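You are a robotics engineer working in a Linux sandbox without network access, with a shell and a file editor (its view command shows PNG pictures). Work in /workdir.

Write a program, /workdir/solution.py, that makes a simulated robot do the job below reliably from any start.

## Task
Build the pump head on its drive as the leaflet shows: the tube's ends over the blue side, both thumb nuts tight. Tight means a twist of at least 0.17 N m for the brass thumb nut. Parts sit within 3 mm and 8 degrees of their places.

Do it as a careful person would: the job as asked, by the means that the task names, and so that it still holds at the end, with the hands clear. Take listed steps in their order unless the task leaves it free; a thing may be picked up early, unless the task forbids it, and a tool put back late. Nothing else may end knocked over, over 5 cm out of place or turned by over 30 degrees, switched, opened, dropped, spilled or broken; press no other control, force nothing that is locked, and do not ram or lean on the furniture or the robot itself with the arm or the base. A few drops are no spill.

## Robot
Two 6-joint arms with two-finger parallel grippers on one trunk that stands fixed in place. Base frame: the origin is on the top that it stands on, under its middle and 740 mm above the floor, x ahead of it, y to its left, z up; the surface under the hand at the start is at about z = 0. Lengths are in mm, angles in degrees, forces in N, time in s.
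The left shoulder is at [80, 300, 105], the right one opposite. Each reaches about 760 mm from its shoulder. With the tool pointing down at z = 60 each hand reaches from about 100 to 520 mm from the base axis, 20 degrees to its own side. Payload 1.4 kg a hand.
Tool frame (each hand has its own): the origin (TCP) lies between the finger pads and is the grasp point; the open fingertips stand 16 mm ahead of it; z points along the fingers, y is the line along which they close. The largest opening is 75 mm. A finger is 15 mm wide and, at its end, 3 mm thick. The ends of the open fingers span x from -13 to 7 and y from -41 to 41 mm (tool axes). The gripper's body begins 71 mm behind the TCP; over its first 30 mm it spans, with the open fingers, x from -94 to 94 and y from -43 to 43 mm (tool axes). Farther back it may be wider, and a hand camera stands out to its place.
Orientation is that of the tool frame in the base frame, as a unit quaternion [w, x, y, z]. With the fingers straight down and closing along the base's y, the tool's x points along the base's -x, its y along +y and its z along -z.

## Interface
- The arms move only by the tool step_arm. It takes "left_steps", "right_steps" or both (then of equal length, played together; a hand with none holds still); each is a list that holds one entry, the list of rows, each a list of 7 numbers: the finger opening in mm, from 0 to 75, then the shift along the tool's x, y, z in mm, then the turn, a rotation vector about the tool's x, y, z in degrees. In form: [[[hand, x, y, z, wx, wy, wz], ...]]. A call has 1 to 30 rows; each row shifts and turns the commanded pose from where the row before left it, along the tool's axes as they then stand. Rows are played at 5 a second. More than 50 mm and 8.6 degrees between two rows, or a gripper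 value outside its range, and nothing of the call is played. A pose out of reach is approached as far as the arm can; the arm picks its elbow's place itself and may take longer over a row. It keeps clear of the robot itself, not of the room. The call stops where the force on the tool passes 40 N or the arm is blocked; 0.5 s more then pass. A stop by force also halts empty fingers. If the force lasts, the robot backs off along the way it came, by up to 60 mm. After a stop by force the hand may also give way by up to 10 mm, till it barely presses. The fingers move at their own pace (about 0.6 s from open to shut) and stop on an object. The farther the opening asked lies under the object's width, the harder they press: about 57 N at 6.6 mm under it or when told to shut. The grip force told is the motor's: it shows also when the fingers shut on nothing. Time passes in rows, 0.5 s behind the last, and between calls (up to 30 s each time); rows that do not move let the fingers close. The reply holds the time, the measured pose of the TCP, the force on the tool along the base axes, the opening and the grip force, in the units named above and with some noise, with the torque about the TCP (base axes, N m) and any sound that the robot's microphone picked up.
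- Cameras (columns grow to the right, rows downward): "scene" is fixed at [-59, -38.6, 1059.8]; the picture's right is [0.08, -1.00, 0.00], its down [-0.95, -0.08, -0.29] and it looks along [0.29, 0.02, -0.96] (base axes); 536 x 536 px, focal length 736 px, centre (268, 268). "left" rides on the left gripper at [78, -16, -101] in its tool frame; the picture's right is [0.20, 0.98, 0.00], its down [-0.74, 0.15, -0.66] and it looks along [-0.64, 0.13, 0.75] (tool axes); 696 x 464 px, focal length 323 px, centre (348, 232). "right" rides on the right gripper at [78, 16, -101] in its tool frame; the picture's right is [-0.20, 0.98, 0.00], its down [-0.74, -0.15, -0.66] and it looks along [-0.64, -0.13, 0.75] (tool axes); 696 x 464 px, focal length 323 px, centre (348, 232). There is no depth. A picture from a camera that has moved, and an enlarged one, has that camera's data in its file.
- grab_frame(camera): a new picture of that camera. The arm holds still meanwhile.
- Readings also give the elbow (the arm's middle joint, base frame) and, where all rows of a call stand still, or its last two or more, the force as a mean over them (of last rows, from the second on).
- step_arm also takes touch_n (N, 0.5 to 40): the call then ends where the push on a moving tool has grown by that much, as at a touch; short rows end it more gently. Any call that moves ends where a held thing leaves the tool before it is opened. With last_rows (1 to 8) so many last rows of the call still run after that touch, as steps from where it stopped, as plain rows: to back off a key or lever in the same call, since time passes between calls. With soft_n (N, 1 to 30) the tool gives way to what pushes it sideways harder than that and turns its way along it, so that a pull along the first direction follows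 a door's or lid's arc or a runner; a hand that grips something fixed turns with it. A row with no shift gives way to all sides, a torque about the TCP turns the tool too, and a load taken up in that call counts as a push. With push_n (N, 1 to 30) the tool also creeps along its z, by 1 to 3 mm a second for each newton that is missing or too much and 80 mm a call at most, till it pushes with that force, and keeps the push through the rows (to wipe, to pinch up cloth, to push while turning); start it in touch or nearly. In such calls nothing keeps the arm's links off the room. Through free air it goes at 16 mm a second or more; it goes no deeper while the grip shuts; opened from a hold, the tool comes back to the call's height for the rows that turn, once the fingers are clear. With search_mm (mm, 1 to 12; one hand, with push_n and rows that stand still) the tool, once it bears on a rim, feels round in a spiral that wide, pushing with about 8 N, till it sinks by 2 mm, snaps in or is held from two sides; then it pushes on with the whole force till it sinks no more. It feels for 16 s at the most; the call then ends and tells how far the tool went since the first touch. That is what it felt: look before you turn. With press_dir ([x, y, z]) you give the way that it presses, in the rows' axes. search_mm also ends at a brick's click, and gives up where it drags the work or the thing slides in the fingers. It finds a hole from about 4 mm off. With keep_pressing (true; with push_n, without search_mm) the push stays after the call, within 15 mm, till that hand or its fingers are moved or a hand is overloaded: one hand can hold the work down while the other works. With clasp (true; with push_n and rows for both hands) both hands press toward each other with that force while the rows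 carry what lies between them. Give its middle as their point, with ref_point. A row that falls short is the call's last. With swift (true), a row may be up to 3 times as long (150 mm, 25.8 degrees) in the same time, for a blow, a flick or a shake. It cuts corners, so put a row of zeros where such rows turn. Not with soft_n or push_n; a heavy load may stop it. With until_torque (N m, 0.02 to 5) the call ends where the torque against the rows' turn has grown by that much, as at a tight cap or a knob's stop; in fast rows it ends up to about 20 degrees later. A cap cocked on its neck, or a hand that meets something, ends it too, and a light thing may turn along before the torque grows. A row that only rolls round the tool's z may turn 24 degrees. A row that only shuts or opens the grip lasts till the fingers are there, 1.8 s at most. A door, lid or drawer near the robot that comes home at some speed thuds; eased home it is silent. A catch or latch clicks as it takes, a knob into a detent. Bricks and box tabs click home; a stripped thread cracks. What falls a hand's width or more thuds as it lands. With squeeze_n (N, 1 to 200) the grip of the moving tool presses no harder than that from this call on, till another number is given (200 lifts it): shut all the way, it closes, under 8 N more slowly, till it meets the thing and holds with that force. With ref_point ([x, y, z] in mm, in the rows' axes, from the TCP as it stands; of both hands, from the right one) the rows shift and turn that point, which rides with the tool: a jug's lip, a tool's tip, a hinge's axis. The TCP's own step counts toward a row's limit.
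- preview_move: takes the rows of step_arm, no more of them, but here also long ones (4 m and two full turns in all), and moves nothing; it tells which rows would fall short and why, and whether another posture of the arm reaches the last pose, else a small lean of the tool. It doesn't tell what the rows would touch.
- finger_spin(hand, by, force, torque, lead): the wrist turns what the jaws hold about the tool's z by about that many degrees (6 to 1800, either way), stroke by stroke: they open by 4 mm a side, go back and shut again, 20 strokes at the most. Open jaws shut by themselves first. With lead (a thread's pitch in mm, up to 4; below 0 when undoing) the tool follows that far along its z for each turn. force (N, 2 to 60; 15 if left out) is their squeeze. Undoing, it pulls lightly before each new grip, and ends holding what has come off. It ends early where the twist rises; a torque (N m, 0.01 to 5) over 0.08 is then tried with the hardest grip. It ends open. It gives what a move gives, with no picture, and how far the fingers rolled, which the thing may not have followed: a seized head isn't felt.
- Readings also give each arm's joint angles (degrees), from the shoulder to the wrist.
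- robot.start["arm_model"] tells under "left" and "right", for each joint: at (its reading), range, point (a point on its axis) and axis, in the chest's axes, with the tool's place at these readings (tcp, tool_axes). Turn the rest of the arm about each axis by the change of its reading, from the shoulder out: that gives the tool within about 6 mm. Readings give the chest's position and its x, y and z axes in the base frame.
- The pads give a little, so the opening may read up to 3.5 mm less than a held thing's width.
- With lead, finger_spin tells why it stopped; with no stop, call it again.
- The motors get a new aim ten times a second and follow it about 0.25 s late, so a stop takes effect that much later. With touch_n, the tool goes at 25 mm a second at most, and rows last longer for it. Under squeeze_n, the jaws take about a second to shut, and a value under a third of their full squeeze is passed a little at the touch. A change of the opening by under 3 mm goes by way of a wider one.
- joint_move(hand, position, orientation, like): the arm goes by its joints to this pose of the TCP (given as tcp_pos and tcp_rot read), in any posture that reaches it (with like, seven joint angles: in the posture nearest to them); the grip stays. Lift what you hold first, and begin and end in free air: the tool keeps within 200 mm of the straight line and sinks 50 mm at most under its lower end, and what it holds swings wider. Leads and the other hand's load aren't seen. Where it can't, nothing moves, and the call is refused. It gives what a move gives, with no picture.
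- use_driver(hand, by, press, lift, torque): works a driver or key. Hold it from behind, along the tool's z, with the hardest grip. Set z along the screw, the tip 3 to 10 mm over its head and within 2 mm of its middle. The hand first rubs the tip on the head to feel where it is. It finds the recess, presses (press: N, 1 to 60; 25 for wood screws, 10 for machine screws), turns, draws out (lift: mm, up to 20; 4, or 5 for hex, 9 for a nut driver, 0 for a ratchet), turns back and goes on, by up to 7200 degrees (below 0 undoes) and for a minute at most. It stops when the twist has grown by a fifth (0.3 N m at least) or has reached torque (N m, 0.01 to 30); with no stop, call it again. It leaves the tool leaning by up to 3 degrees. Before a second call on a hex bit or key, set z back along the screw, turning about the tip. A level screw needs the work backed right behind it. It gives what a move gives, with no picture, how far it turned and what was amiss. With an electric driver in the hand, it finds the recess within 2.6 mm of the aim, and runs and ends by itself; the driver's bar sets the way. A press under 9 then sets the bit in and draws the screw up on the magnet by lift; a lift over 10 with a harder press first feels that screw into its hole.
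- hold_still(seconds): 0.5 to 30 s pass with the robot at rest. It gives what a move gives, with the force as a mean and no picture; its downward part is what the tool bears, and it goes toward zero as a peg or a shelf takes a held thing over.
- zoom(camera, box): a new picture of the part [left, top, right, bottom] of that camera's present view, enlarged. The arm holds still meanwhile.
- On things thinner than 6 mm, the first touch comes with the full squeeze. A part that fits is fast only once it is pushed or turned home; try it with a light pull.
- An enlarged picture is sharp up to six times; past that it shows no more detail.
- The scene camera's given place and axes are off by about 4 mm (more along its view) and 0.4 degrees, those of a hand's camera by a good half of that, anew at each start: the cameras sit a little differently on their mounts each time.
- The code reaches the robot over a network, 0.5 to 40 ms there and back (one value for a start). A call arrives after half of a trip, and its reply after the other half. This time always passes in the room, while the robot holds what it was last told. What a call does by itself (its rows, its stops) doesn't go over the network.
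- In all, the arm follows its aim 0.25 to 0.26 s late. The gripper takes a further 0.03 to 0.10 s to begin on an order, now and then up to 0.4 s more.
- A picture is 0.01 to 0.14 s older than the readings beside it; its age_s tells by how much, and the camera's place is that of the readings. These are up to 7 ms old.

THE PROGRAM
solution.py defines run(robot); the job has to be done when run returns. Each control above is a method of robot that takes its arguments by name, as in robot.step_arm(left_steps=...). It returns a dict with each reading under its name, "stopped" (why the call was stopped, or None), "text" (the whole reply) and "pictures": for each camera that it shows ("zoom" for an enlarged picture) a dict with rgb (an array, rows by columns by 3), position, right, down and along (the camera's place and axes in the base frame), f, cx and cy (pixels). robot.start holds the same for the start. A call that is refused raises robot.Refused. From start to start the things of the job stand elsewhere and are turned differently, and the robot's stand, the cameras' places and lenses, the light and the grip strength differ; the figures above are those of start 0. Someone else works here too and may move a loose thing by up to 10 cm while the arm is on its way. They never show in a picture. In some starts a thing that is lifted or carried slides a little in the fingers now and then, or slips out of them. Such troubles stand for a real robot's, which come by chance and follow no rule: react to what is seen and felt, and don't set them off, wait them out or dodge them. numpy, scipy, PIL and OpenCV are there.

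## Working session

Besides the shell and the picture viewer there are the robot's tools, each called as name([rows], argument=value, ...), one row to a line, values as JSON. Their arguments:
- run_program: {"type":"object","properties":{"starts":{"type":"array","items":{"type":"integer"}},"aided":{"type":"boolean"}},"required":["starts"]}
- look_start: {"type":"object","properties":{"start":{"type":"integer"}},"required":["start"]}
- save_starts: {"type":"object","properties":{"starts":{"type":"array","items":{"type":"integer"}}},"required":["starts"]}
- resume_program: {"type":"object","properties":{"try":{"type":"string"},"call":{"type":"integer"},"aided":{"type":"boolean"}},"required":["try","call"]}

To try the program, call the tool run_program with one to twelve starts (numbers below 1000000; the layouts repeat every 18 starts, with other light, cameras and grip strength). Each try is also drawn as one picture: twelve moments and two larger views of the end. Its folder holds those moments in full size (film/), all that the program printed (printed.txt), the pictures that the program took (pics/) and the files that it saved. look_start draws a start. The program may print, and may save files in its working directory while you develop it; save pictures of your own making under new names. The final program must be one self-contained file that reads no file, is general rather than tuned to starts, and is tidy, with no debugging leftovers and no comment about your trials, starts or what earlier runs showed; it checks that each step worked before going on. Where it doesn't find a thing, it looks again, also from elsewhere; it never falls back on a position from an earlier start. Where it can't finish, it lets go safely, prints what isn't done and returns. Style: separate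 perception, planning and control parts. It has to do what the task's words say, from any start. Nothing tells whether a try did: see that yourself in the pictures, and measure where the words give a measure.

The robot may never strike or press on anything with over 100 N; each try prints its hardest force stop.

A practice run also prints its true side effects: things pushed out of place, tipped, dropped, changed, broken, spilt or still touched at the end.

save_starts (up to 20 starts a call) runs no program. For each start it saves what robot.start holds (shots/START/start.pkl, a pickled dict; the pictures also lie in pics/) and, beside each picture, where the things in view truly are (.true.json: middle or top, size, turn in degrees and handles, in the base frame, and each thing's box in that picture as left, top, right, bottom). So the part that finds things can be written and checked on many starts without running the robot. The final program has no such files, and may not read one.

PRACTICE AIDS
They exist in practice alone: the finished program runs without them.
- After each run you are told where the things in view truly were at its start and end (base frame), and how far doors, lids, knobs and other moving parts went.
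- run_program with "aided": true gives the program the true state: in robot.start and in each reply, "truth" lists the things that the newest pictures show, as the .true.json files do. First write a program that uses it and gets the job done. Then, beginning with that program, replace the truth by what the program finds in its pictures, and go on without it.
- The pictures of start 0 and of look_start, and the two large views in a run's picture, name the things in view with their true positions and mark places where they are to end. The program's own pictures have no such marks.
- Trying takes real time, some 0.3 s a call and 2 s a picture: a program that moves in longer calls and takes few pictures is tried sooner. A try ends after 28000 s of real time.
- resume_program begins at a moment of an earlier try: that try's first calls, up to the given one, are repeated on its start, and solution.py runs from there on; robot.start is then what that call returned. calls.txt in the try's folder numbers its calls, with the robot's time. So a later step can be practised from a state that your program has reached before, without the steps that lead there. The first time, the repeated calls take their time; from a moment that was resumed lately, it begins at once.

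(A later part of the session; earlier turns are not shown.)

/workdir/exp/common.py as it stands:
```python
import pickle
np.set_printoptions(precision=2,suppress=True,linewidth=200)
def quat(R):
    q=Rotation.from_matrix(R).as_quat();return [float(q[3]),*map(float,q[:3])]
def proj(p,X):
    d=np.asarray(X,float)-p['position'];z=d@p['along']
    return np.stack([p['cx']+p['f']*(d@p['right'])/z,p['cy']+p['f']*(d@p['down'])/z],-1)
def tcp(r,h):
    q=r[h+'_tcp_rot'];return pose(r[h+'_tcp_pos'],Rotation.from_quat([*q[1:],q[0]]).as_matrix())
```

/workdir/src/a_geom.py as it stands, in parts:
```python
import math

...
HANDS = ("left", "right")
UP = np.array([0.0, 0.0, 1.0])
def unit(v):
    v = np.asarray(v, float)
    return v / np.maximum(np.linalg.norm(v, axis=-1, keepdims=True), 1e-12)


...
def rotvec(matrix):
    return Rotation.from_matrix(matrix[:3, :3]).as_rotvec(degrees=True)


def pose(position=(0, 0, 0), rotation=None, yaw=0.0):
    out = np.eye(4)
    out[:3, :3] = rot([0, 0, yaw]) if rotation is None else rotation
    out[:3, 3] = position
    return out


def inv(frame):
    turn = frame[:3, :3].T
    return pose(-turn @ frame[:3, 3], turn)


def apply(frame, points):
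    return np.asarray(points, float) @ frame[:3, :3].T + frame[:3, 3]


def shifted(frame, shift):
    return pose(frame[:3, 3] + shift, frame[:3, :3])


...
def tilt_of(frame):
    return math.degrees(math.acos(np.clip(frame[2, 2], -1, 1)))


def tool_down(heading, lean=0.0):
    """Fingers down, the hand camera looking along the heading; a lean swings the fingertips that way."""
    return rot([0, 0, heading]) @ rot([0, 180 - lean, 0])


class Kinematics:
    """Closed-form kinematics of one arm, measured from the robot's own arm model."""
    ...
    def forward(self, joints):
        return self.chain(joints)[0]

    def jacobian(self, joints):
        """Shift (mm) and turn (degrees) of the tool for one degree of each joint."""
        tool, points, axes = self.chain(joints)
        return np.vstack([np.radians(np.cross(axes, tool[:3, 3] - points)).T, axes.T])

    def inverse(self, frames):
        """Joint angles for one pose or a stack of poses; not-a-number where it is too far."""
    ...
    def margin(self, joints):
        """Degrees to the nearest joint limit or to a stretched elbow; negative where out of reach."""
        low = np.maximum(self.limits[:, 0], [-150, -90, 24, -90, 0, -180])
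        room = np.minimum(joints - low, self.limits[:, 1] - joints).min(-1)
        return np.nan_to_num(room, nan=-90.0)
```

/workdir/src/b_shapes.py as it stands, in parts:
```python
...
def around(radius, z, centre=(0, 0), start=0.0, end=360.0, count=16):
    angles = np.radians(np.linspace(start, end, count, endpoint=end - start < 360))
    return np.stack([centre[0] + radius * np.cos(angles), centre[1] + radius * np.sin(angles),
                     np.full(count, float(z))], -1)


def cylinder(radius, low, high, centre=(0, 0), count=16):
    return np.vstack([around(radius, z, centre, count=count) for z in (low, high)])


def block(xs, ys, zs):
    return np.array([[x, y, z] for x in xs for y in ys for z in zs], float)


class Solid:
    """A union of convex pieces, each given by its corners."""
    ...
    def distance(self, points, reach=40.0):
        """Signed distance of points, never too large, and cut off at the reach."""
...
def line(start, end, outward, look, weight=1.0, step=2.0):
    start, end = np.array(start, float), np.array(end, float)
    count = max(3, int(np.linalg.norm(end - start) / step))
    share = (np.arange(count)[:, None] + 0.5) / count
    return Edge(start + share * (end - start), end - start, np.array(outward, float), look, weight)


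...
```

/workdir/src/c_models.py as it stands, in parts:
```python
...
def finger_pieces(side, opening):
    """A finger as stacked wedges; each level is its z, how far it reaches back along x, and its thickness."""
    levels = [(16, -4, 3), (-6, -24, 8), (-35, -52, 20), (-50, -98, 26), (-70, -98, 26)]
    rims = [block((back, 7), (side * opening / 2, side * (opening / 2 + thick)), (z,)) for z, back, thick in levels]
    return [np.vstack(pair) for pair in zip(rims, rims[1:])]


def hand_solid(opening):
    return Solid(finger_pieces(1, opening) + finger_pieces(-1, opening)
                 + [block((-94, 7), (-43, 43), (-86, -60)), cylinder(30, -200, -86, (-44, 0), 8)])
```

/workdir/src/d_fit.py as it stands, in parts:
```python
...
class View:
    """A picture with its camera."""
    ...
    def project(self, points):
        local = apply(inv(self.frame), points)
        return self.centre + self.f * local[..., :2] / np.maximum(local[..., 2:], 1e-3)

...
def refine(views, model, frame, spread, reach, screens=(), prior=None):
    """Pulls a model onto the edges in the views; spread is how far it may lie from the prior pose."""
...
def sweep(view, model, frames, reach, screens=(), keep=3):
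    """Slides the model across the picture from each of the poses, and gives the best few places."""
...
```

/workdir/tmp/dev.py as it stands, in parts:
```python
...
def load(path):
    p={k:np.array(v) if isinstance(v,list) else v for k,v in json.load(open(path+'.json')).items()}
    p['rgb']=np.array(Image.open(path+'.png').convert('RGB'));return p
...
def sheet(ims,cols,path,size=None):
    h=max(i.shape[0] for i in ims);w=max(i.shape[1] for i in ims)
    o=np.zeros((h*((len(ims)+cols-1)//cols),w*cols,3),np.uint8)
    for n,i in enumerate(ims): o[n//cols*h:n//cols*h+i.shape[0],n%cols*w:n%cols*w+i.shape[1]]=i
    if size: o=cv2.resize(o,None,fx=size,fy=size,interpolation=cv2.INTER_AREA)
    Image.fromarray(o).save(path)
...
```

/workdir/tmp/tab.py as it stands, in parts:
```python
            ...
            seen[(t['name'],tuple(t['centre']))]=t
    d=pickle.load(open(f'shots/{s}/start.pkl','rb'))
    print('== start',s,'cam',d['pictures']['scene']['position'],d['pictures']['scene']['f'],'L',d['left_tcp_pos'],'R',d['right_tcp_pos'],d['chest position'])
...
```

View /workdir/tmp/a.png

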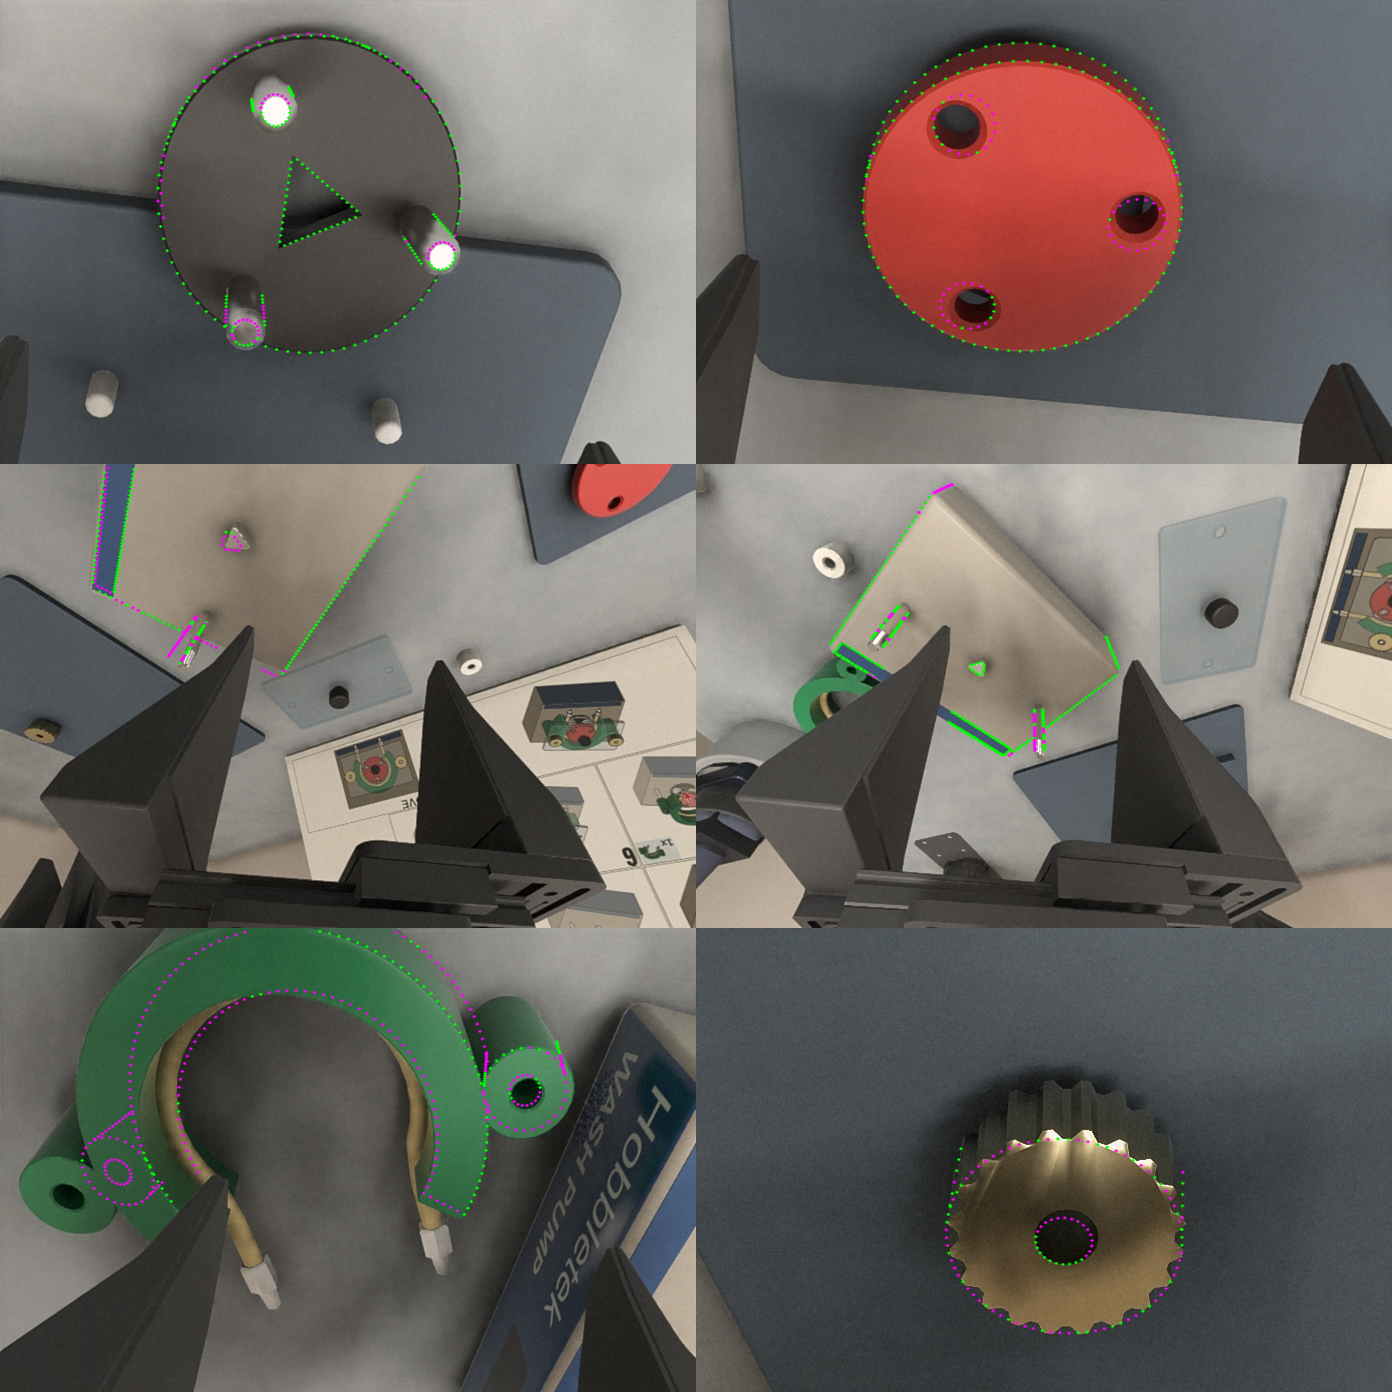

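```bash
cd /workdir; cat > src/g_space.py <<'E'


# ---------------------------------------------------------------- planning: free space and paths

MAST = Solid([cylinder(52, 0, 40), cylinder(46, 40, 95),
              np.vstack([around(24, 80), around(30, 650, (-170, 0))])])
ARM_BASES = Solid([cylinder(50, 0, 165, (65, y)) for y in (-300, 300)])


@functools.lru_cache(maxsize=None)
def hand_cloud(opening, side):
    """Points on the hand in tool axes, closer together toward the fingertips."""
    fingers = [finger_pieces(s, opening) for s in (1, -1)]
    return np.vstack([Solid([f[0] for f in fingers]).cloud(4.0), Solid([f[1] for f in fingers]).cloud(8.0),
                      Solid(hand_solid(opening).pieces[2:4] + hand_solid(opening).pieces[6:]
                            + [block((66, 94), (-16 * side - 14, -16 * side + 14), (-118, -86))]).cloud(16.0)])


class Space:
    """What one arm must keep clear of: the table, the robot, and the solids given with their poses."""

    def __init__(self, kinematics, obstacles):
        self.kinematics = kinematics
        self.obstacles = [(solid, inv(frame)) for solid, frame in obstacles]
        self.robot = [(MAST, np.eye(4)), (ARM_BASES, np.eye(4))]

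    @staticmethod
    def gap(points, solids):
        gaps = [solid.distance(apply(back, points)).min(-1) for solid, back in solids]
        return np.min(gaps, 0) if gaps else np.full(points.shape[:-2], 40.0)

    def wrist_cloud(self, frames):
        """The wrist motor, which stands out from the hand in the plane of the arm."""
        wrist = frames[:, :3, :3] @ self.kinematics.wrist + frames[:, :3, 3]
        across = unit(np.cross(UP, wrist - [*self.kinematics.base, 0]))
        out = unit(np.cross(frames[:, :3, 2], across))
        axes = np.stack([out, across, np.cross(out, across)], 1)
        return wrist[:, None] + block((30, 65, 100), (-32, 0, 32), (-32, 32)) @ axes

    def clearance(self, frames, opening, load=None, table=True):
        """For each tool pose, the least distance of the hand (and the load's points) from anything."""
        frames = np.reshape(frames, (-1, 4, 4))
        cloud = hand_cloud(round(opening), self.kinematics.side)
        cloud = cloud if load is None else np.vstack([cloud, load])
        points = cloud @ frames[:, :3, :3].transpose(0, 2, 1) + frames[:, None, :3, 3]
        points = np.concatenate([points, self.wrist_cloud(frames)], 1)
        gap = self.gap(points, self.obstacles + self.robot)
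        return np.minimum(gap, points[..., 2].min(1)) if table else gap

    def route(self, start, goal, opening, load=None, wanted=25.0):
        """Joint angles along a way from start to goal, over cruising postures where the straight way is too tight."""
        def cruise(joints, lift):
            return np.array([joints[0], lift, 82 - lift * 0.75, 80, 90, joints[5]])

        def raised(joints, by):
            return np.minimum(joints + [0, -by * 0.3, -by * 0.7, by * 0.4, 0, 0], np.maximum(joints, self.top))

        ends = self.clearance([self.kinematics.forward(q) for q in (start, goal)], opening, load)
        options = [[]] + [[raised(start, by), raised(goal, by)] for by in (10, 20)]
        for lift in (0, -25):
            a, b = cruise(start, lift), cruise(goal, lift)
            options += [[a], [b], [a, b], [raised(start, 12), a, b, raised(goal, 12)]]
        best = None
        for stops in options:
            path = self.joined([start, *stops, goal])
            frames = np.array([self.kinematics.forward(q) for q in path])
            run = np.concatenate([[0], np.cumsum(np.linalg.norm(np.diff(frames[:, :3, 3], axis=0), axis=1))])
            needed = np.minimum(wanted, np.minimum(ends[0] + 0.3 * run, ends[1] + 0.3 * (run[-1] - run)) - 3)
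            lack = (needed - self.clearance(frames, opening, load)).max()
            if best is None or lack < best[0]:
                best = lack, [start, *stops, goal]
            if lack <= 0:
                break
        return best

    @property
    def top(self):
        return self.kinematics.limits[:, 1] - 3

    @staticmethod
    def joined(stops, step=3.0):
        legs = [np.linspace(a, b, int(np.abs(b - a).max() / step) + 2)[1:] for a, b in zip(stops, stops[1:])]
        return np.vstack([stops[0], *legs])
E
sed -i 's/^import math/import functools\nimport math/' src/a_geom.py
cat > src/k_arm.py <<'E'


# ---------------------------------------------------------------- control: one arm

class Arm:
    """Moves one arm by absolute poses, and makes up for the friction in its joints."""

    FRICTION = np.array([0.25, 0.7, 0.7, 0.35, 0.35, 0.3])

    def __init__(self, robot, hand):
        self.robot, self.hand = robot, hand
        self.kinematics = Kinematics(robot.start["arm_model"][hand], np.array(robot.start["chest position"]))
        self.opening = 75.0
        self.read(robot.start)
        self.aim = self.at
        self.lag, self.way = np.zeros(6), np.zeros(6)

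    def read(self, reply):
        w, *xyz = reply[self.hand + "_tcp_rot"]
        self.at = pose(reply[self.hand + "_tcp_pos"], Rotation.from_quat([*xyz, w]).as_matrix())
        self.width = reply[self.hand + "_grip_width"]
        self.reply = reply
        if reply["stopped"]:
            self.aim = self.at
        return reply

    @property
    def joints(self):
        return self.kinematics.inverse(self.at)

    def play(self, frames, **options):
        """Plays one row for each pose; gives why the arm stopped early, or None."""
        for first in range(0, len(frames), 30):
            rows = []
            for frame in frames[first:first + 30]:
                step = inv(self.aim) @ frame
                rows.append([float(v) for v in (self.opening, *step[:3, 3], *rotvec(step))])
                self.aim = frame
            if self.read(self.robot.step_arm(**{self.hand + "_steps": [rows]}, **options))["stopped"]:
                return self.reply["stopped"]
        return None

    def rows_through(self, stops, shift=40.0, turn=8.0):
        """Poses along straight lines in joint space, at most so far apart."""
        frames = []
        for a, b in zip(stops, stops[1:]):
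            probe = [self.kinematics.forward(q) for q in np.linspace(a, b, 13)]
            steps = [inv(p) @ q for p, q in zip(probe, probe[1:])]
            count = math.ceil(12 * max(max(np.linalg.norm(s[:3, 3]) / shift, np.linalg.norm(rotvec(s)) / turn)
                                       for s in steps) + 1e-6)
            frames += [self.kinematics.forward(q) for q in np.linspace(a, b, count + 1)[1:]]
        return frames

    def jump(self, joints):
        """Goes by the joints to a posture, which also makes the commanded pose known again."""
        frame = self.kinematics.forward(joints)
        x, y, z, w = Rotation.from_matrix(frame[:3, :3]).as_quat().tolist()
        self.aim = frame
        self.read(self.robot.joint_move(hand=self.hand, position=frame[:3, 3].tolist(), orientation=[w, x, y, z],
                                        like=np.insert(joints, 2, 0).tolist()))

    def grip(self, opening, **options):
        self.opening = opening
        return self.play([self.aim] * 2, **options)

    def follow(self, stops):
        frames = self.rows_through([self.kinematics.inverse(self.aim), *stops[1:]])
        self.way = np.zeros(6)
        return self.play(frames + frames[-1:])

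    def settle(self, goal, tolerance=0.4, tries=3):
        """Comes down onto a pose, always from the same side in every joint, till the reading agrees with it."""
        target = self.kinematics.inverse(goal)
        sinking = np.linalg.solve(self.kinematics.jacobian(target), [0, 0, -1, 0, 0, 0])
        way = np.where(np.abs(sinking) > 0.01, np.sign(sinking), np.where(self.way == 0, [1, -1, 1, -1, 1, 1], self.way))
        self.lag = np.where(way == self.way, self.lag, way * self.FRICTION)
        self.way = way
        for _ in range(tries):
            aim = target + self.lag
            before = aim - sinking * 7 - way * (2 * self.FRICTION + 0.3)
            before = np.clip(before, *(self.kinematics.limits + [0.5, -0.5]).T)
            frames = self.rows_through([self.kinematics.inverse(self.aim), before], 20.0, 5.0)
            frames += [self.kinematics.forward(before + (aim - before) * share) for share in (0, 0.45, 0.8, 1, 1)]
            if self.play(frames):
                return False
            self.lag = aim - self.joints
            if np.linalg.norm(self.at[:3, 3] - goal[:3, 3]) < tolerance:
                break
        return True
E
cat > exp/e3.py <<'E'
MODELS={'spare pump drive':DRIVE,'pump rotor':ROTOR,'pump roller':ROLLER,'roller keeper disc':DISC,'tube track':TRACK,'pump head cover':COVER,'brass thumb nut':NUT,'pump leaflet':LEAFLET}
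def true_things(truth):
    out=[]
    for t in truth:
        m=MODELS.get(t['name'])
        if m is None: continue
        T=pose(np.array(t['centre'])-[0,0,t['size'][2]/2],yaw=t['yaw'])
        if m is TRACK: T=T@pose([0,7,0])
        out.append((m,T,t['tilt']))
    return out
def zoom_on(robot,h,view,pts,pad=6):
    u=view.project(pts);lo=u.min(0)-pad;hi=u.max(0)+pad;c=(lo+hi)/2
    w=min(max((hi-lo)[0],(hi-lo)[1]*1.5,116),696);half=np.array([w/2,w/3])
    c=np.clip(c,half,view.size-half)
    return robot.zoom(camera=h,box=[float(x) for x in np.clip([*(c-half),*(c+half)],0,[696,464,696,464])])['pictures']['zoom']
def run(robot):
    rng=np.random.default_rng(1)
    things=true_things(robot.start['truth'])
    arms={h:Arm(robot,h) for h in HANDS};log=[]
    park={h:np.array([-50,-20,100,80,90,0.]) for h in HANDS}
    for h in HANDS: arms[h].jump(park[h])
    sp={h:Space(arms[h].kinematics,[(m.solid,T) for m,T,_ in things]) for h in HANDS}
    for h in HANDS:
        a=arms[h];K=a.kinematics
        for m,T,tilt in things:
            if m is LEAFLET: continue
            r={g:np.linalg.norm(T[:2,3]-arms[g].kinematics.base) for g in HANDS}
            if min(r,key=r.get)!=h: continue
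            n=0
            for _ in range(300):
                G=pose(T[:3,3]+[0,0,m.height+rng.uniform(33,50)],tool_down(rng.uniform(-180,180),rng.uniform(0,12)))
                G=G@pose([rng.uniform(0,15),0,0])
                q=K.inverse(G)
                if K.margin(q)<5 or sp[h].clearance(G,75)[0]<16: continue
                lack,stops=sp[h].route(a.joints,q,75)
                if lack>0: continue
                if a.follow(stops): print('STOP',a.reply['stopped'])
                p=robot.grab_frame(camera=h)['pictures'][h];v=View(p);scr=[(hand_solid(75),a.at,2.0)]
                ray=unit(T[:3,3]-v.eye)
                c=sweep(v,m,[shifted(T@pose(yaw=y),ray*d) for y in (-4,0,4) for d in (-12,-6,0,6,12)],22,scr)
                f=max([refine([v],m,F,[10,10,10,8,8,10],4,scr) for s,F in c],key=lambda f:f.score)
                z=[zoom_on(robot,h,v,apply(f.frame,np.vstack(m.solid.pieces)))] if m is not DRIVE else [robot.zoom(camera=h,box=b)['pictures']['zoom'] for b in ([100,0,348,165],[348,0,596,165],[100,165,348,330],[348,165,596,330])]
                log.append(dict(name=m.name,hand=h,at=a.at,full=p,zooms=z,true=T,tilt=tilt,fit=f.frame))
                print(m.name,h,round(f.score,2),f.frame[:3,3]-T[:3,3],round(tilt_of(f.frame),1),a.joints)
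                n+=1
                if m is DRIVE and n==1:
                    F=f.frame
                    for k in range(10):
                        G2=shifted(G,rng.uniform(-1.5,1.5,3))
                        a.settle(G2,tries=1)
                        v=View(robot.grab_frame(camera=h)['pictures'][h]);F=refine([v],m,F,[10,10,10,8,8,10],2,[(hand_solid(75),a.at,2.0)]).frame
                        print('   settle',a.at[:3,3]-G2[:3,3],a.lag,'seen',apply(inv(F),a.at[:3,3])-apply(inv(f.frame),a.at[:3,3]),rotvec(inv(f.frame)@F))
                if n>=(5 if m is DRIVE else 1 if m is ROLLER else 2): break
        a.follow(sp[h].route(a.joints,park[h],75)[1])
    pickle.dump(log,open('log.pkl','wb'))
E
cat > mk.sh <<'E'
#!/bin/bash
# usage: mk.sh [experiment files]  -> solution.py
cd /workdir
if [ $# -eq 0 ]; then cat src/*.py > solution.py; else cat src/*.py exp/common.py "$@" > solution.py; fi
python3 -c "import ast;ast.parse(open('solution.py').read())"
E
chmod +x mk.sh; ./mk.sh exp/e3.py; python3 -c "exec(open('solution.py').read()); print(hand_cloud(75,1.0).shape)"
```

```text
(655, 3)
```

run_program(starts=[6,13], aided=true)

```text
start 6: the program ran to its end; ended at 101 s after 99 calls; force stops 0; side effects: none; picture: runs/010_start6/film.png
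truly, at the start (base frame, mm): spare pump drive middle [169.0, 106.0, 53.0], turned -172.0 degrees; pump rotor middle [474.0, 327.0, 16.0], turned -71.0 degrees; pump roller middle [205.0, 213.0, 8.0], turned 141.0 degrees; pump roller middle [450.0, 250.0, 8.0], turned -178.0 degrees; pump roller middle [443.0, 99.0, 8.0], turned 34.0 degrees; roller keeper disc middle [351.0, 281.0, 18.0], turned -117.0 degrees; tube track middle [299.0, -230.0, 23.0], turned 175.0 degrees; pump head cover middle [211.0, -355.0, 12.0], turned -159.0 degrees; brass thumb nut middle [333.0, 172.0, 8.0], turned 130.0 degrees; brass thumb nut middle [364.0, 70.0, 8.0], turned -145.0 degrees; rotor parts board middle [325.0, 332.0, 8.0], turned -97.0 degrees; pump housing board middle [323.0, -196.0, 8.0], turned -93.0 degrees; white spill cloth middle [339.0, 558.0, 18.0], its own corners [[412.0, 577.0, 3.0], [294.0, 517.0, 3.0], [215.0, 623.0, 3.0], [455.0, 621.0, 3.0]], 45% lying open; yellow spill cloth middle [526.0, 534.0, 21.0], its own corners [[548.0, 569.0, 3.0], [513.0, 638.0, 14.0], [442.0, 504.0, 3.0], [577.0, 412.0, 3.0]], 36% lying open; pump leaflet middle [619.0, 97.0, 133.0], turned -89.0 degrees
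truly, at the end (base frame, mm): spare pump drive middle [169.0, 106.0, 53.0], turned -172.0 degrees; pump rotor middle [474.0, 327.0, 16.0], turned -71.0 degrees; pump roller middle [205.0, 213.0, 8.0], turned 141.0 degrees; pump roller middle [450.0, 250.0, 8.0], turned -178.0 degrees; pump roller middle [443.0, 99.0, 8.0], turned 34.0 degrees; roller keeper disc middle [351.0, 281.0, 18.0], turned -117.0 degrees; tube track middle [299.0, -230.0, 23.0], turned 175.0 degrees; pump head cover middle [211.0, -355.0, 12.0], turned -159.0 degrees; brass thumb nut middle [333.0, 172.0, 8.0], turned 130.0 degrees; brass thumb nut middle [364.0, 70.0, 8.0], turned -145.0 degrees; rotor parts board middle [325.0, 332.0, 8.0], turned -97.0 degrees; pump housing board middle [323.0, -196.0, 8.0], turned -93.0 degrees; yellow spill cloth middle [526.0, 534.0, 21.0], its own corners [[548.0, 569.0, 3.0], [513.0, 638.0, 14.0], [442.0, 504.0, 3.0], [577.0, 412.0, 3.0]], 36% lying open
een [-0.29  0.37  0.08] [0.1  0.09 0.  ]
   settle [-0.15 -0.36 -0.24] [-0.02 -0.8   0.74 -0.57  0.26  0.15] seen [-0.38  0.2  -0.27] [0.09 0.02 0.01]
   settle [0.55 0.19 0.27] [ 0.2  -0.88  0.86 -0.65  0.41  0.39] seen [-0.2   0.13 -0.34] [-0.01 -0.05 -0.  ]
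   settle [-0.19  0.56  0.1 ] [ 0.28 -0.43  0.53 -0.43  0.44  0.27] seen [-0.69 -0.13 -0.23] [-0.08  0.   -0.12]
   settle [ 0.22 -0.39  0.48] [ 0.26 -0.43  0.64 -0.45  0.38  0.06] seen [-0.26  0.23 -0.2 ] [-0.11 -0.03 -0.01]
   settle [ 0.33  0.37 -1.22] [ 0.48 -0.52  0.42 -0.24  0.64  0.65] seen [-0.33  0.08 -0.23] [ 0.07 -0.   -0.  ]
   settle [-1.15  0.05  0.61] [ 0.2  -0.15  0.28 -0.22  0.55  0.43] seen [-0.02  0.29 -0.02] [0.15 0.09 0.01]
   settle [ 1.09 -1.13 -0.38] [ 0.26 -0.68  0.61 -0.24  0.51  0.41] seen [-0.08  0.2  -0.21] [0.08 0.07 0.01]
   settle [ 0.21 -0.12  0.47] [ 0.22 -1.16  1.1  -0.73  0.37  0.26] seen [-0.28  0.2  -0.2 ] [ 0.05 -0.01 -0.02]
drive left 0.89 [-4.99 -7.09 -0.  ] 2.2 [ 63.02 -10.45 107.68  82.99  82.8  -94.11]
drive left 0.87 [-1.1  -2.61  2.  ] 0.1 [ 61.63 -10.99 108.41  74.06  85.43 -25.19]
drive left 0.9 [-3.65 -5.8   0.76] 1.6 [ 61.07 -10.81 109.13  80.97  80.23 -89.68]
drive left 0.86 [-3.26 -2.59  0.31] 1.3 [ 54.84  -6.16 102.51  80.71  91.86  44.23]
rotor left 0.79 [-1.81 -0.78  0.85] 0.6 [-4.63 32.07 73.59 71.7  99.33 73.59]
rotor left 0.84 [-1.76 -2.16  1.6 ] 0.7 [-3.82 31.92 77.28 64.8  97.39 46.4 ]
roller left 0.89 [-3.29 -5.53  5.02] 1.8 [ 19.94 -23.63 139.1   64.82  92.37 103.78]
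roller left 0.91 [-2.6  -1.18  2.59] 0.8 [ 4.86 28.07 83.36 66.19 95.56 74.67]
roller left 0.86 [-4.01  0.56  6.63] 1.6 [ 28.38  38.72  65.54  68.46  87.33 -21.49]
disc left 0.87 [-1.9   0.48  2.94] 0.6 [  3.41  14.68 103.18  62.57  89.63   4.32]
disc left 0.89 [ 1.11 -0.77  2.98] 0.9 [  5.71   5.87 110.11  61.54  81.74 -71.  ]
nut left 0.9 [ 1.26 -3.97 -1.46] 1.8 [ 25.81   6.57 109.94  58.31  81.35 -59.56]
nut left 0.81 [-0.77 -0.48 -0.58] 1.6 [ 21.93   8.84 108.94  60.61  93.41  68.29]
nut left 0.77 [-2.04 -1.95  0.14] 1.5 [35.99 29.15 83.11 62.52 91.6  17.37]
nut left 0.81 [-0.57 -4.87 -1.45] 0.5 [ 39.4   26.15  86.76  62.73  84.43 -59.82]
track right 0.84 [-7.83 10.32  5.56] 4.3 [ 14.55  -7.55 119.21  58.49  85.86 -22.48]
track right 0.84 [ 4.13 10.5   6.14] 3.5 [ 12.2   -4.96 118.07  66.56  99.15  87.91]
cover right 0.91 [-6.07  5.81  2.66] 3.2 [ -8.97 -18.53 132.88  65.29  89.93 -48.85]
cover right 0.86 [-3.85  5.42  3.67] 2.8 [-13.94 -19.93 133.37  65.18  89.17 -40.17]

start 13: the program ran to its end; ended at 96 s after 99 calls; force stops 1, the hardest at 40 N; side effects: none; picture: runs/010_start13/film.png
truly, at the start (base frame, mm): spare pump drive middle [325.0, 136.0, 53.0], turned -161.0 degrees; pump rotor middle [178.0, 220.0, 16.0], turned -60.0 degrees; pump roller middle [451.0, 265.0, 8.0], turned 172.0 degrees; pump roller middle [379.0, 278.0, 8.0], turned 92.0 degrees; pump roller middle [209.0, 358.0, 8.0], turned 151.0 degrees; roller keeper disc middle [367.0, 369.0, 18.0], turned -110.0 degrees; tube track middle [177.0, -60.0, 21.0], turned -115.0 degrees; pump head cover middle [400.0, -107.0, 28.0], turned 162.0 degrees; brass thumb nut middle [459.0, 70.0, 8.0], turned -130.0 degrees; brass thumb nut middle [126.0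, 145.0, 8.0], turned 36.0 degrees; rotor parts board middle [335.0, 417.0, 8.0], turned -90.0 degrees; pump leaflet middle [620.0, 195.0, 133.0], turned -93.0 degrees; pump housing board middle [318.0, -76.0, 8.0], turned -94.0 degrees; yellow spill cloth middle [526.0, 634.0, 21.0], its own corners [[548.0, 669.0, 3.0], [513.0, 738.0, 14.0], [442.0, 604.0, 3.0], [577.0, 512.0, 3.0]], 36% lying open; white spill cloth middle [339.0, 658.0, 18.0], its own corners [[412.0, 677.0, 3.0], [294.0, 617.0, 3.0], [215.0, 723.0, 3.0], [455.0, 721.0, 3.0]], 45% lying open
truly, at the end (base frame, mm): spare pump drive middle [325.0, 136.0, 53.0], turned -161.0 degrees; pump rotor middle [178.0, 220.0, 16.0], turned -60.0 degrees; pump roller middle [451.0, 265.0, 8.0], turned 172.0 degrees; pump roller middle [379.0, 278.0, 8.0], turned 92.0 degrees; pump roller middle [209.0, 358.0, 8.0], turned 151.0 degrees; roller keeper disc middle [367.0, 369.0, 18.0], turned -110.0 degrees; tube track middle [162.0, -54.0, 20.0], turned -109.0 degrees; pump head cover middle [400.0, -107.0, 28.0], turned 162.0 degrees; brass thumb nut middle [459.0, 70.0, 8.0], turned -130.0 degrees; brass thumb nut middle [126.0, 145.0, 8.0], turned 36.0 degrees; rotor parts board middle [335.0, 417.0, 8.0], turned -90.0 degrees; white spill cloth middle [339.0, 658.0, 18.0], its own corners [[412.0, 677.0, 3.0], [294.0, 617.0, 3.0], [215.0, 723.0, 3.0], [455.0, 721.0, 3.0]], 45% lying open; pump housing board middle [318.0, -76.0, 8.0], turned -94.0 degrees; yellow spill cloth middle [526.0, 634.0, 21.0], its own corners [[548.0, 669.0, 3.0], [513.0, 738.0, 14.0], [442.0, 604.0, 3.0], [577.0, 512.0, 3.0]], 36% lying open
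.67] seen [-0.58  0.1   0.32] [0.47 0.25 0.03]
   settle [-0.55  0.34 -1.34] [ 0.95 -1.02  0.64 -0.39 -0.02  0.66] seen [-0.55  0.11 -0.05] [0.44 0.21 0.02]
   settle [0.15 0.59 0.67] [ 1.12 -0.95  0.72 -0.49  0.17  0.97] seen [-0.5   0.17  0.09] [ 0.44  0.25 -0.01]
   settle [ 0.41 -0.34 -2.2 ] [ 1.18 -1.34  0.66 -0.37  0.33  1.04] seen [-0.68  0.19  0.02] [0.42 0.22 0.04]
   settle [-0.88 -0.59  0.38] [ 0.93 -0.97  0.33 -0.11  0.1   0.72] seen [-0.7   0.13  0.  ] [0.49 0.28 0.03]
   settle [-0.07  0.57 -1.22] [ 0.88 -1.17  0.28 -0.18 -0.11  0.85] seen [-0.61 -0.04 -0.06] [0.48 0.25 0.03]
   settle [0.95 0.05 0.81] [ 1.11 -1.19  0.48 -0.18  0.14  0.86] seen [-0.14  0.52  0.23] [0.52 0.2  0.13]
   settle [-0.41 -0.23 -0.08] [ 0.96 -1.4   0.7  -0.47  0.02  0.89] seen [-0.45  0.03  0.24] [0.43 0.23 0.03]
   settle [-0.19  0.88  2.37] [ 1.07 -1.1   0.9  -0.75  0.    0.91] seen [-0.62  0.29  0.26] [0.52 0.29 0.04]
drive left 0.9 [-2.22  4.62  0.81] 1.5 [ 31.84   7.89  90.08  75.92  82.76 -53.38]
drive left 0.93 [-1.32  3.43 -0.73] 0.9 [29.25 15.2  80.09 81.28 91.02 18.65]
drive left 0.96 [-0.64 -0.28  0.36] 0.8 [30.48  9.16 90.96 79.13 99.64 80.92]
drive left 0.83 [-1.33  1.11 -0.48] 0.5 [30.38  8.11 92.15 70.58 95.27 24.32]
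rotor left 0.88 [-0.33  5.17  3.26] 1.0 [ 37.81 -29.32 135.61  69.36  81.62 -65.07]
rotor left 0.81 [1.04 4.84 3.78] 0.6 [ 42.53 -28.61 135.9   71.01  85.39 -76.93]
roller left 0.92 [-0.72  6.93  6.25] 0.5 [   8.86   26.78   83.84   69.81   85.97 -106.42]
roller left 0.84 [-0.48 -0.36  2.25] 2.6 [  0.53  12.26 105.32  60.59  97.68  81.55]
roller left 0.87 [-4.89  0.36  4.56] 2.2 [-23.71 -24.26 135.95  59.14  94.76  24.26]
disc left 0.89 [-4.55  0.58  3.21] 1.7 [-12.38  10.85 105.84  57.08  87.65 -26.99]
disc left 0.9 [-4.32  2.24  3.16] 1.5 [ -9.9   12.37 103.39  60.83  86.22 -57.48]
nut left 0.94 [-1.11  1.08 -0.2 ] 2.3 [29.65 52.31 40.74 82.79 89.71 -5.65]
nut left 0.85 [-1.71 -1.63  0.68] 1.6 [ 29.87  49.53  50.24  74.66  88.2  -19.63]
nut left 0.76 [-0.05 -1.3   2.68] 1.0 [ 55.57 -17.52 134.92  62.25  90.32  57.18]
nut left 0.83 [ 1.8  -1.02  2.25] 0.9 [ 58.82 -23.12 137.15  66.83  94.04 106.03]
track right 0.45 [  0.87  17.44 -39.64] 4.6 [ 54.83   2.22 116.27  61.58  93.59  74.08]
track right 0.24 [-23.8   15.38 -14.93] 3.3 [ 59.3   -0.86 117.62  55.87  93.75  21.86]
cover right 0.76 [ 2.71  4.54 -0.34] 3.8 [ 26.04  28.64  79.6   74.54  99.52 102.08]
cover right 0.78 [-1.76 10.07 -2.85] 4.5 [ 28.71  38.26  65.34  76.76  90.76 -10.7 ]
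```

```bash
cd /workdir; grep -n -i stop runs/010_start13/printed.txt; head -8 runs/010_start13/printed.txt; grep -n -A3 -B3 STOP runs/010_start13/printed.txt | head; tail -22 runs/010_start13/calls.txt; head -4 runs/010_start6/printed.txt
```

```text
drive left 0.9 [-2.52  2.93  0.17] 1.4 [30.55  7.37 92.02 70.72 90.58  2.88]
   settle [ 2.01  4.22 -2.2 ] [ 0.95 -0.75  0.25 -0.06  0.21  0.93] seen [-0.78 -0.01  0.15] [0.43 0.29 0.02]
   settle [ 1.04 -0.09  1.69] [ 0.87 -1.22  1.18 -0.76 -0.18  0.67] seen [-0.58  0.1   0.32] [0.47 0.25 0.03]
   settle [-0.55  0.34 -1.34] [ 0.95 -1.02  0.64 -0.39 -0.02  0.66] seen [-0.55  0.11 -0.05] [0.44 0.21 0.02]
   settle [0.15 0.59 0.67] [ 1.12 -0.95  0.72 -0.49  0.17  0.97] seen [-0.5   0.17  0.09] [ 0.44  0.25 -0.01]
   settle [ 0.41 -0.34 -2.2 ] [ 1.18 -1.34  0.66 -0.37  0.33  1.04] seen [-0.68  0.19  0.02] [0.42 0.22 0.04]
   settle [-0.88 -0.59  0.38] [ 0.93 -0.97  0.33 -0.11  0.1   0.72] seen [-0.7   0.13  0.  ] [0.49 0.28 0.03]
   settle [-0.07  0.57 -1.22] [ 0.88 -1.17  0.28 -0.18 -0.11  0.85] seen [-0.61 -0.04 -0.06] [0.48 0.25 0.03]
78 65.9 s grab_frame
79 66.4 s zoom
80 70.4 s step_arm
81 70.4 s grab_frame
82 70.9 s zoom
83 72.9 s step_arm
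84 72.9 s grab_frame
85 73.4 s zoom
86 77.4 s step_arm
87 80.2 s step_arm
88 80.2 s grab_frame
89 80.5 s zoom
90 82.8 s step_arm
91 82.8 s grab_frame
92 83.0 s zoom
93 87.4 s step_arm
94 87.5 s grab_frame
95 87.6 s zoom
96 92.2 s step_arm
97 92.3 s grab_frame
98 92.5 s zoom
99 95.8 s step_arm
drive left 0.91 [-3.67 -2.86  0.65] 1.0 [ 59.92 -11.69 109.24  73.51  94.76  31.67]
   settle [-1.69 -0.18 -0.4 ] [ 0.05 -0.6   0.52 -0.33  0.61  0.24] seen [ 0.75 -0.17 -0.5 ] [-0.13 -0.14  0.12]
   settle [0.74 0.71 0.49] [ 0.31 -0.69  0.7  -0.53  0.69  0.65] seen [-0.29  0.37  0.08] [0.1  0.09 0.  ]
   settle [-0.15 -0.36 -0.24] [-0.02 -0.8   0.74 -0.57  0.26  0.15] seen [-0.38  0.2  -0.27] [0.09 0.02 0.01]
```

View /workdir/runs/010_start13/film.png

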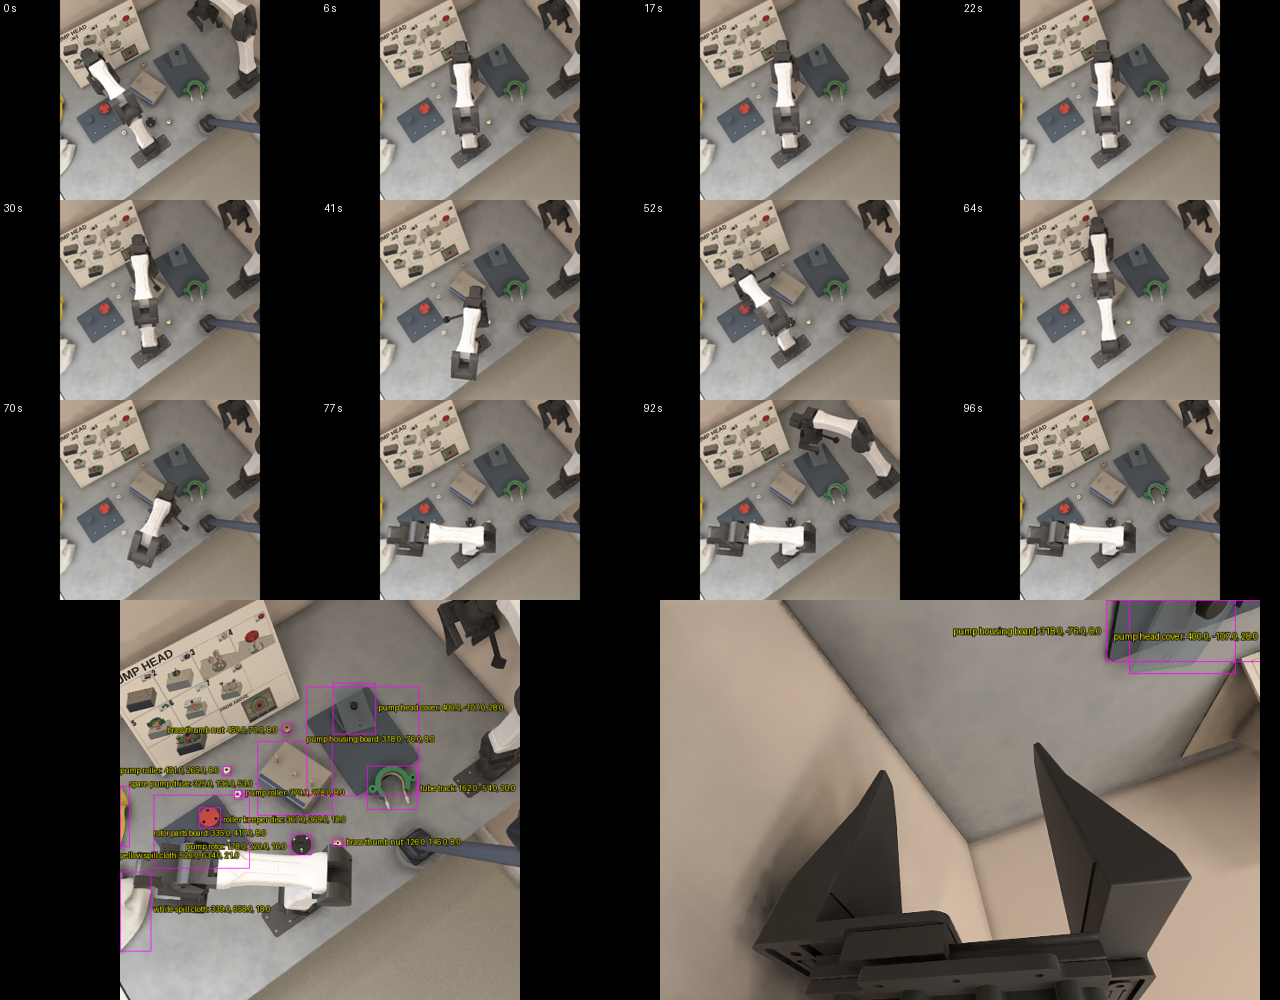

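```bash
cd /workdir; for s in 6 13; do ls -l --time-style=full-iso runs/010_start$s/{solution.py,log.pkl,printed.txt} runs/010_start$s/pics/00[01]_*.png | awk '{print $7,$9}'; done; head -5 runs/010_start13/calls.txt; ls runs/010_start13/film
cat > tmp/t.py <<'E'
exec(open('tmp/dev.py').read())
ims=[]
for s in (4,13,7,17):
    p=pickle.load(open(f'shots/{s}/start.pkl','rb'))['pictures']['scene'];v=View(p)
    im=cv2.resize(p['rgb'],None,fx=1.3,fy=1.3,interpolation=cv2.INTER_CUBIC)
    for y in (-500,-600,-700,-800,-900):
        u=(v.project(np.array([[-100,y,0],[800,y,0]]))*1.3).astype(int);cv2.line(im,u[0],u[1],(255,0,0));cv2.putText(im,str(y),(u[0]+u[1])//2,0,.4,(255,0,0))
    for x in (-100,600,700,800):
        u=(v.project(np.array([[x,-900,0],[x,500,0]]))*1.3).astype(int);cv2.line(im,u[0],u[1],(0,0,255));cv2.putText(im,str(x),u[0],0,.4,(0,0,255))
    ims.append(im)
sheet(ims,2,'tmp/a.png')
fs=sorted(glob.glob('runs/010_start13/film/*.png'))
print(np.array(Image.open(fs[0])).shape)
ims=[np.array(Image.open(f).convert('RGB')) for f in fs]
H=ims[0].shape[0];W=ims[0].shape[1]
sheet([cv2.resize(i[int(H*.33):int(H*.6),int(W*.55):int(W*.82)],(220,220)) for i in ims],6,'tmp/b.png')
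E
python3 tmp/t.py
```

```text
23:35:57.240481826 runs/010_start6/log.pkl
00:00:00.000000000 runs/010_start6/pics/000_left.png
00:00:00.000000000 runs/010_start6/pics/000_right.png
00:00:00.000000000 runs/010_start6/pics/000_scene.png
23:35:52.376481648 runs/010_start6/printed.txt
23:32:09.813821565 runs/010_start6/solution.py
23:35:50.840481592 runs/010_start13/log.pkl
00:00:00.000000000 runs/010_start13/pics/000_left.png
00:00:00.000000000 runs/010_start13/pics/000_right.png
00:00:00.000000000 runs/010_start13/pics/000_scene.png
23:35:46.116481419 runs/010_start13/printed.txt
23:32:07.767044117 runs/010_start13/solution.py
1 1.3 s joint_move
2 2.6 s joint_move
3 5.8 s step_arm
4 5.8 s grab_frame
5 6.0 s zoom
00_0s.png
01_6s.png
02_17s.png
03_22s.png
04_30s.png
05_41s.png
06_52s.png
07_64s.png
08_70s.png
09_77s.png
10_92s.png
11_96s.png
(400, 640, 3)
```

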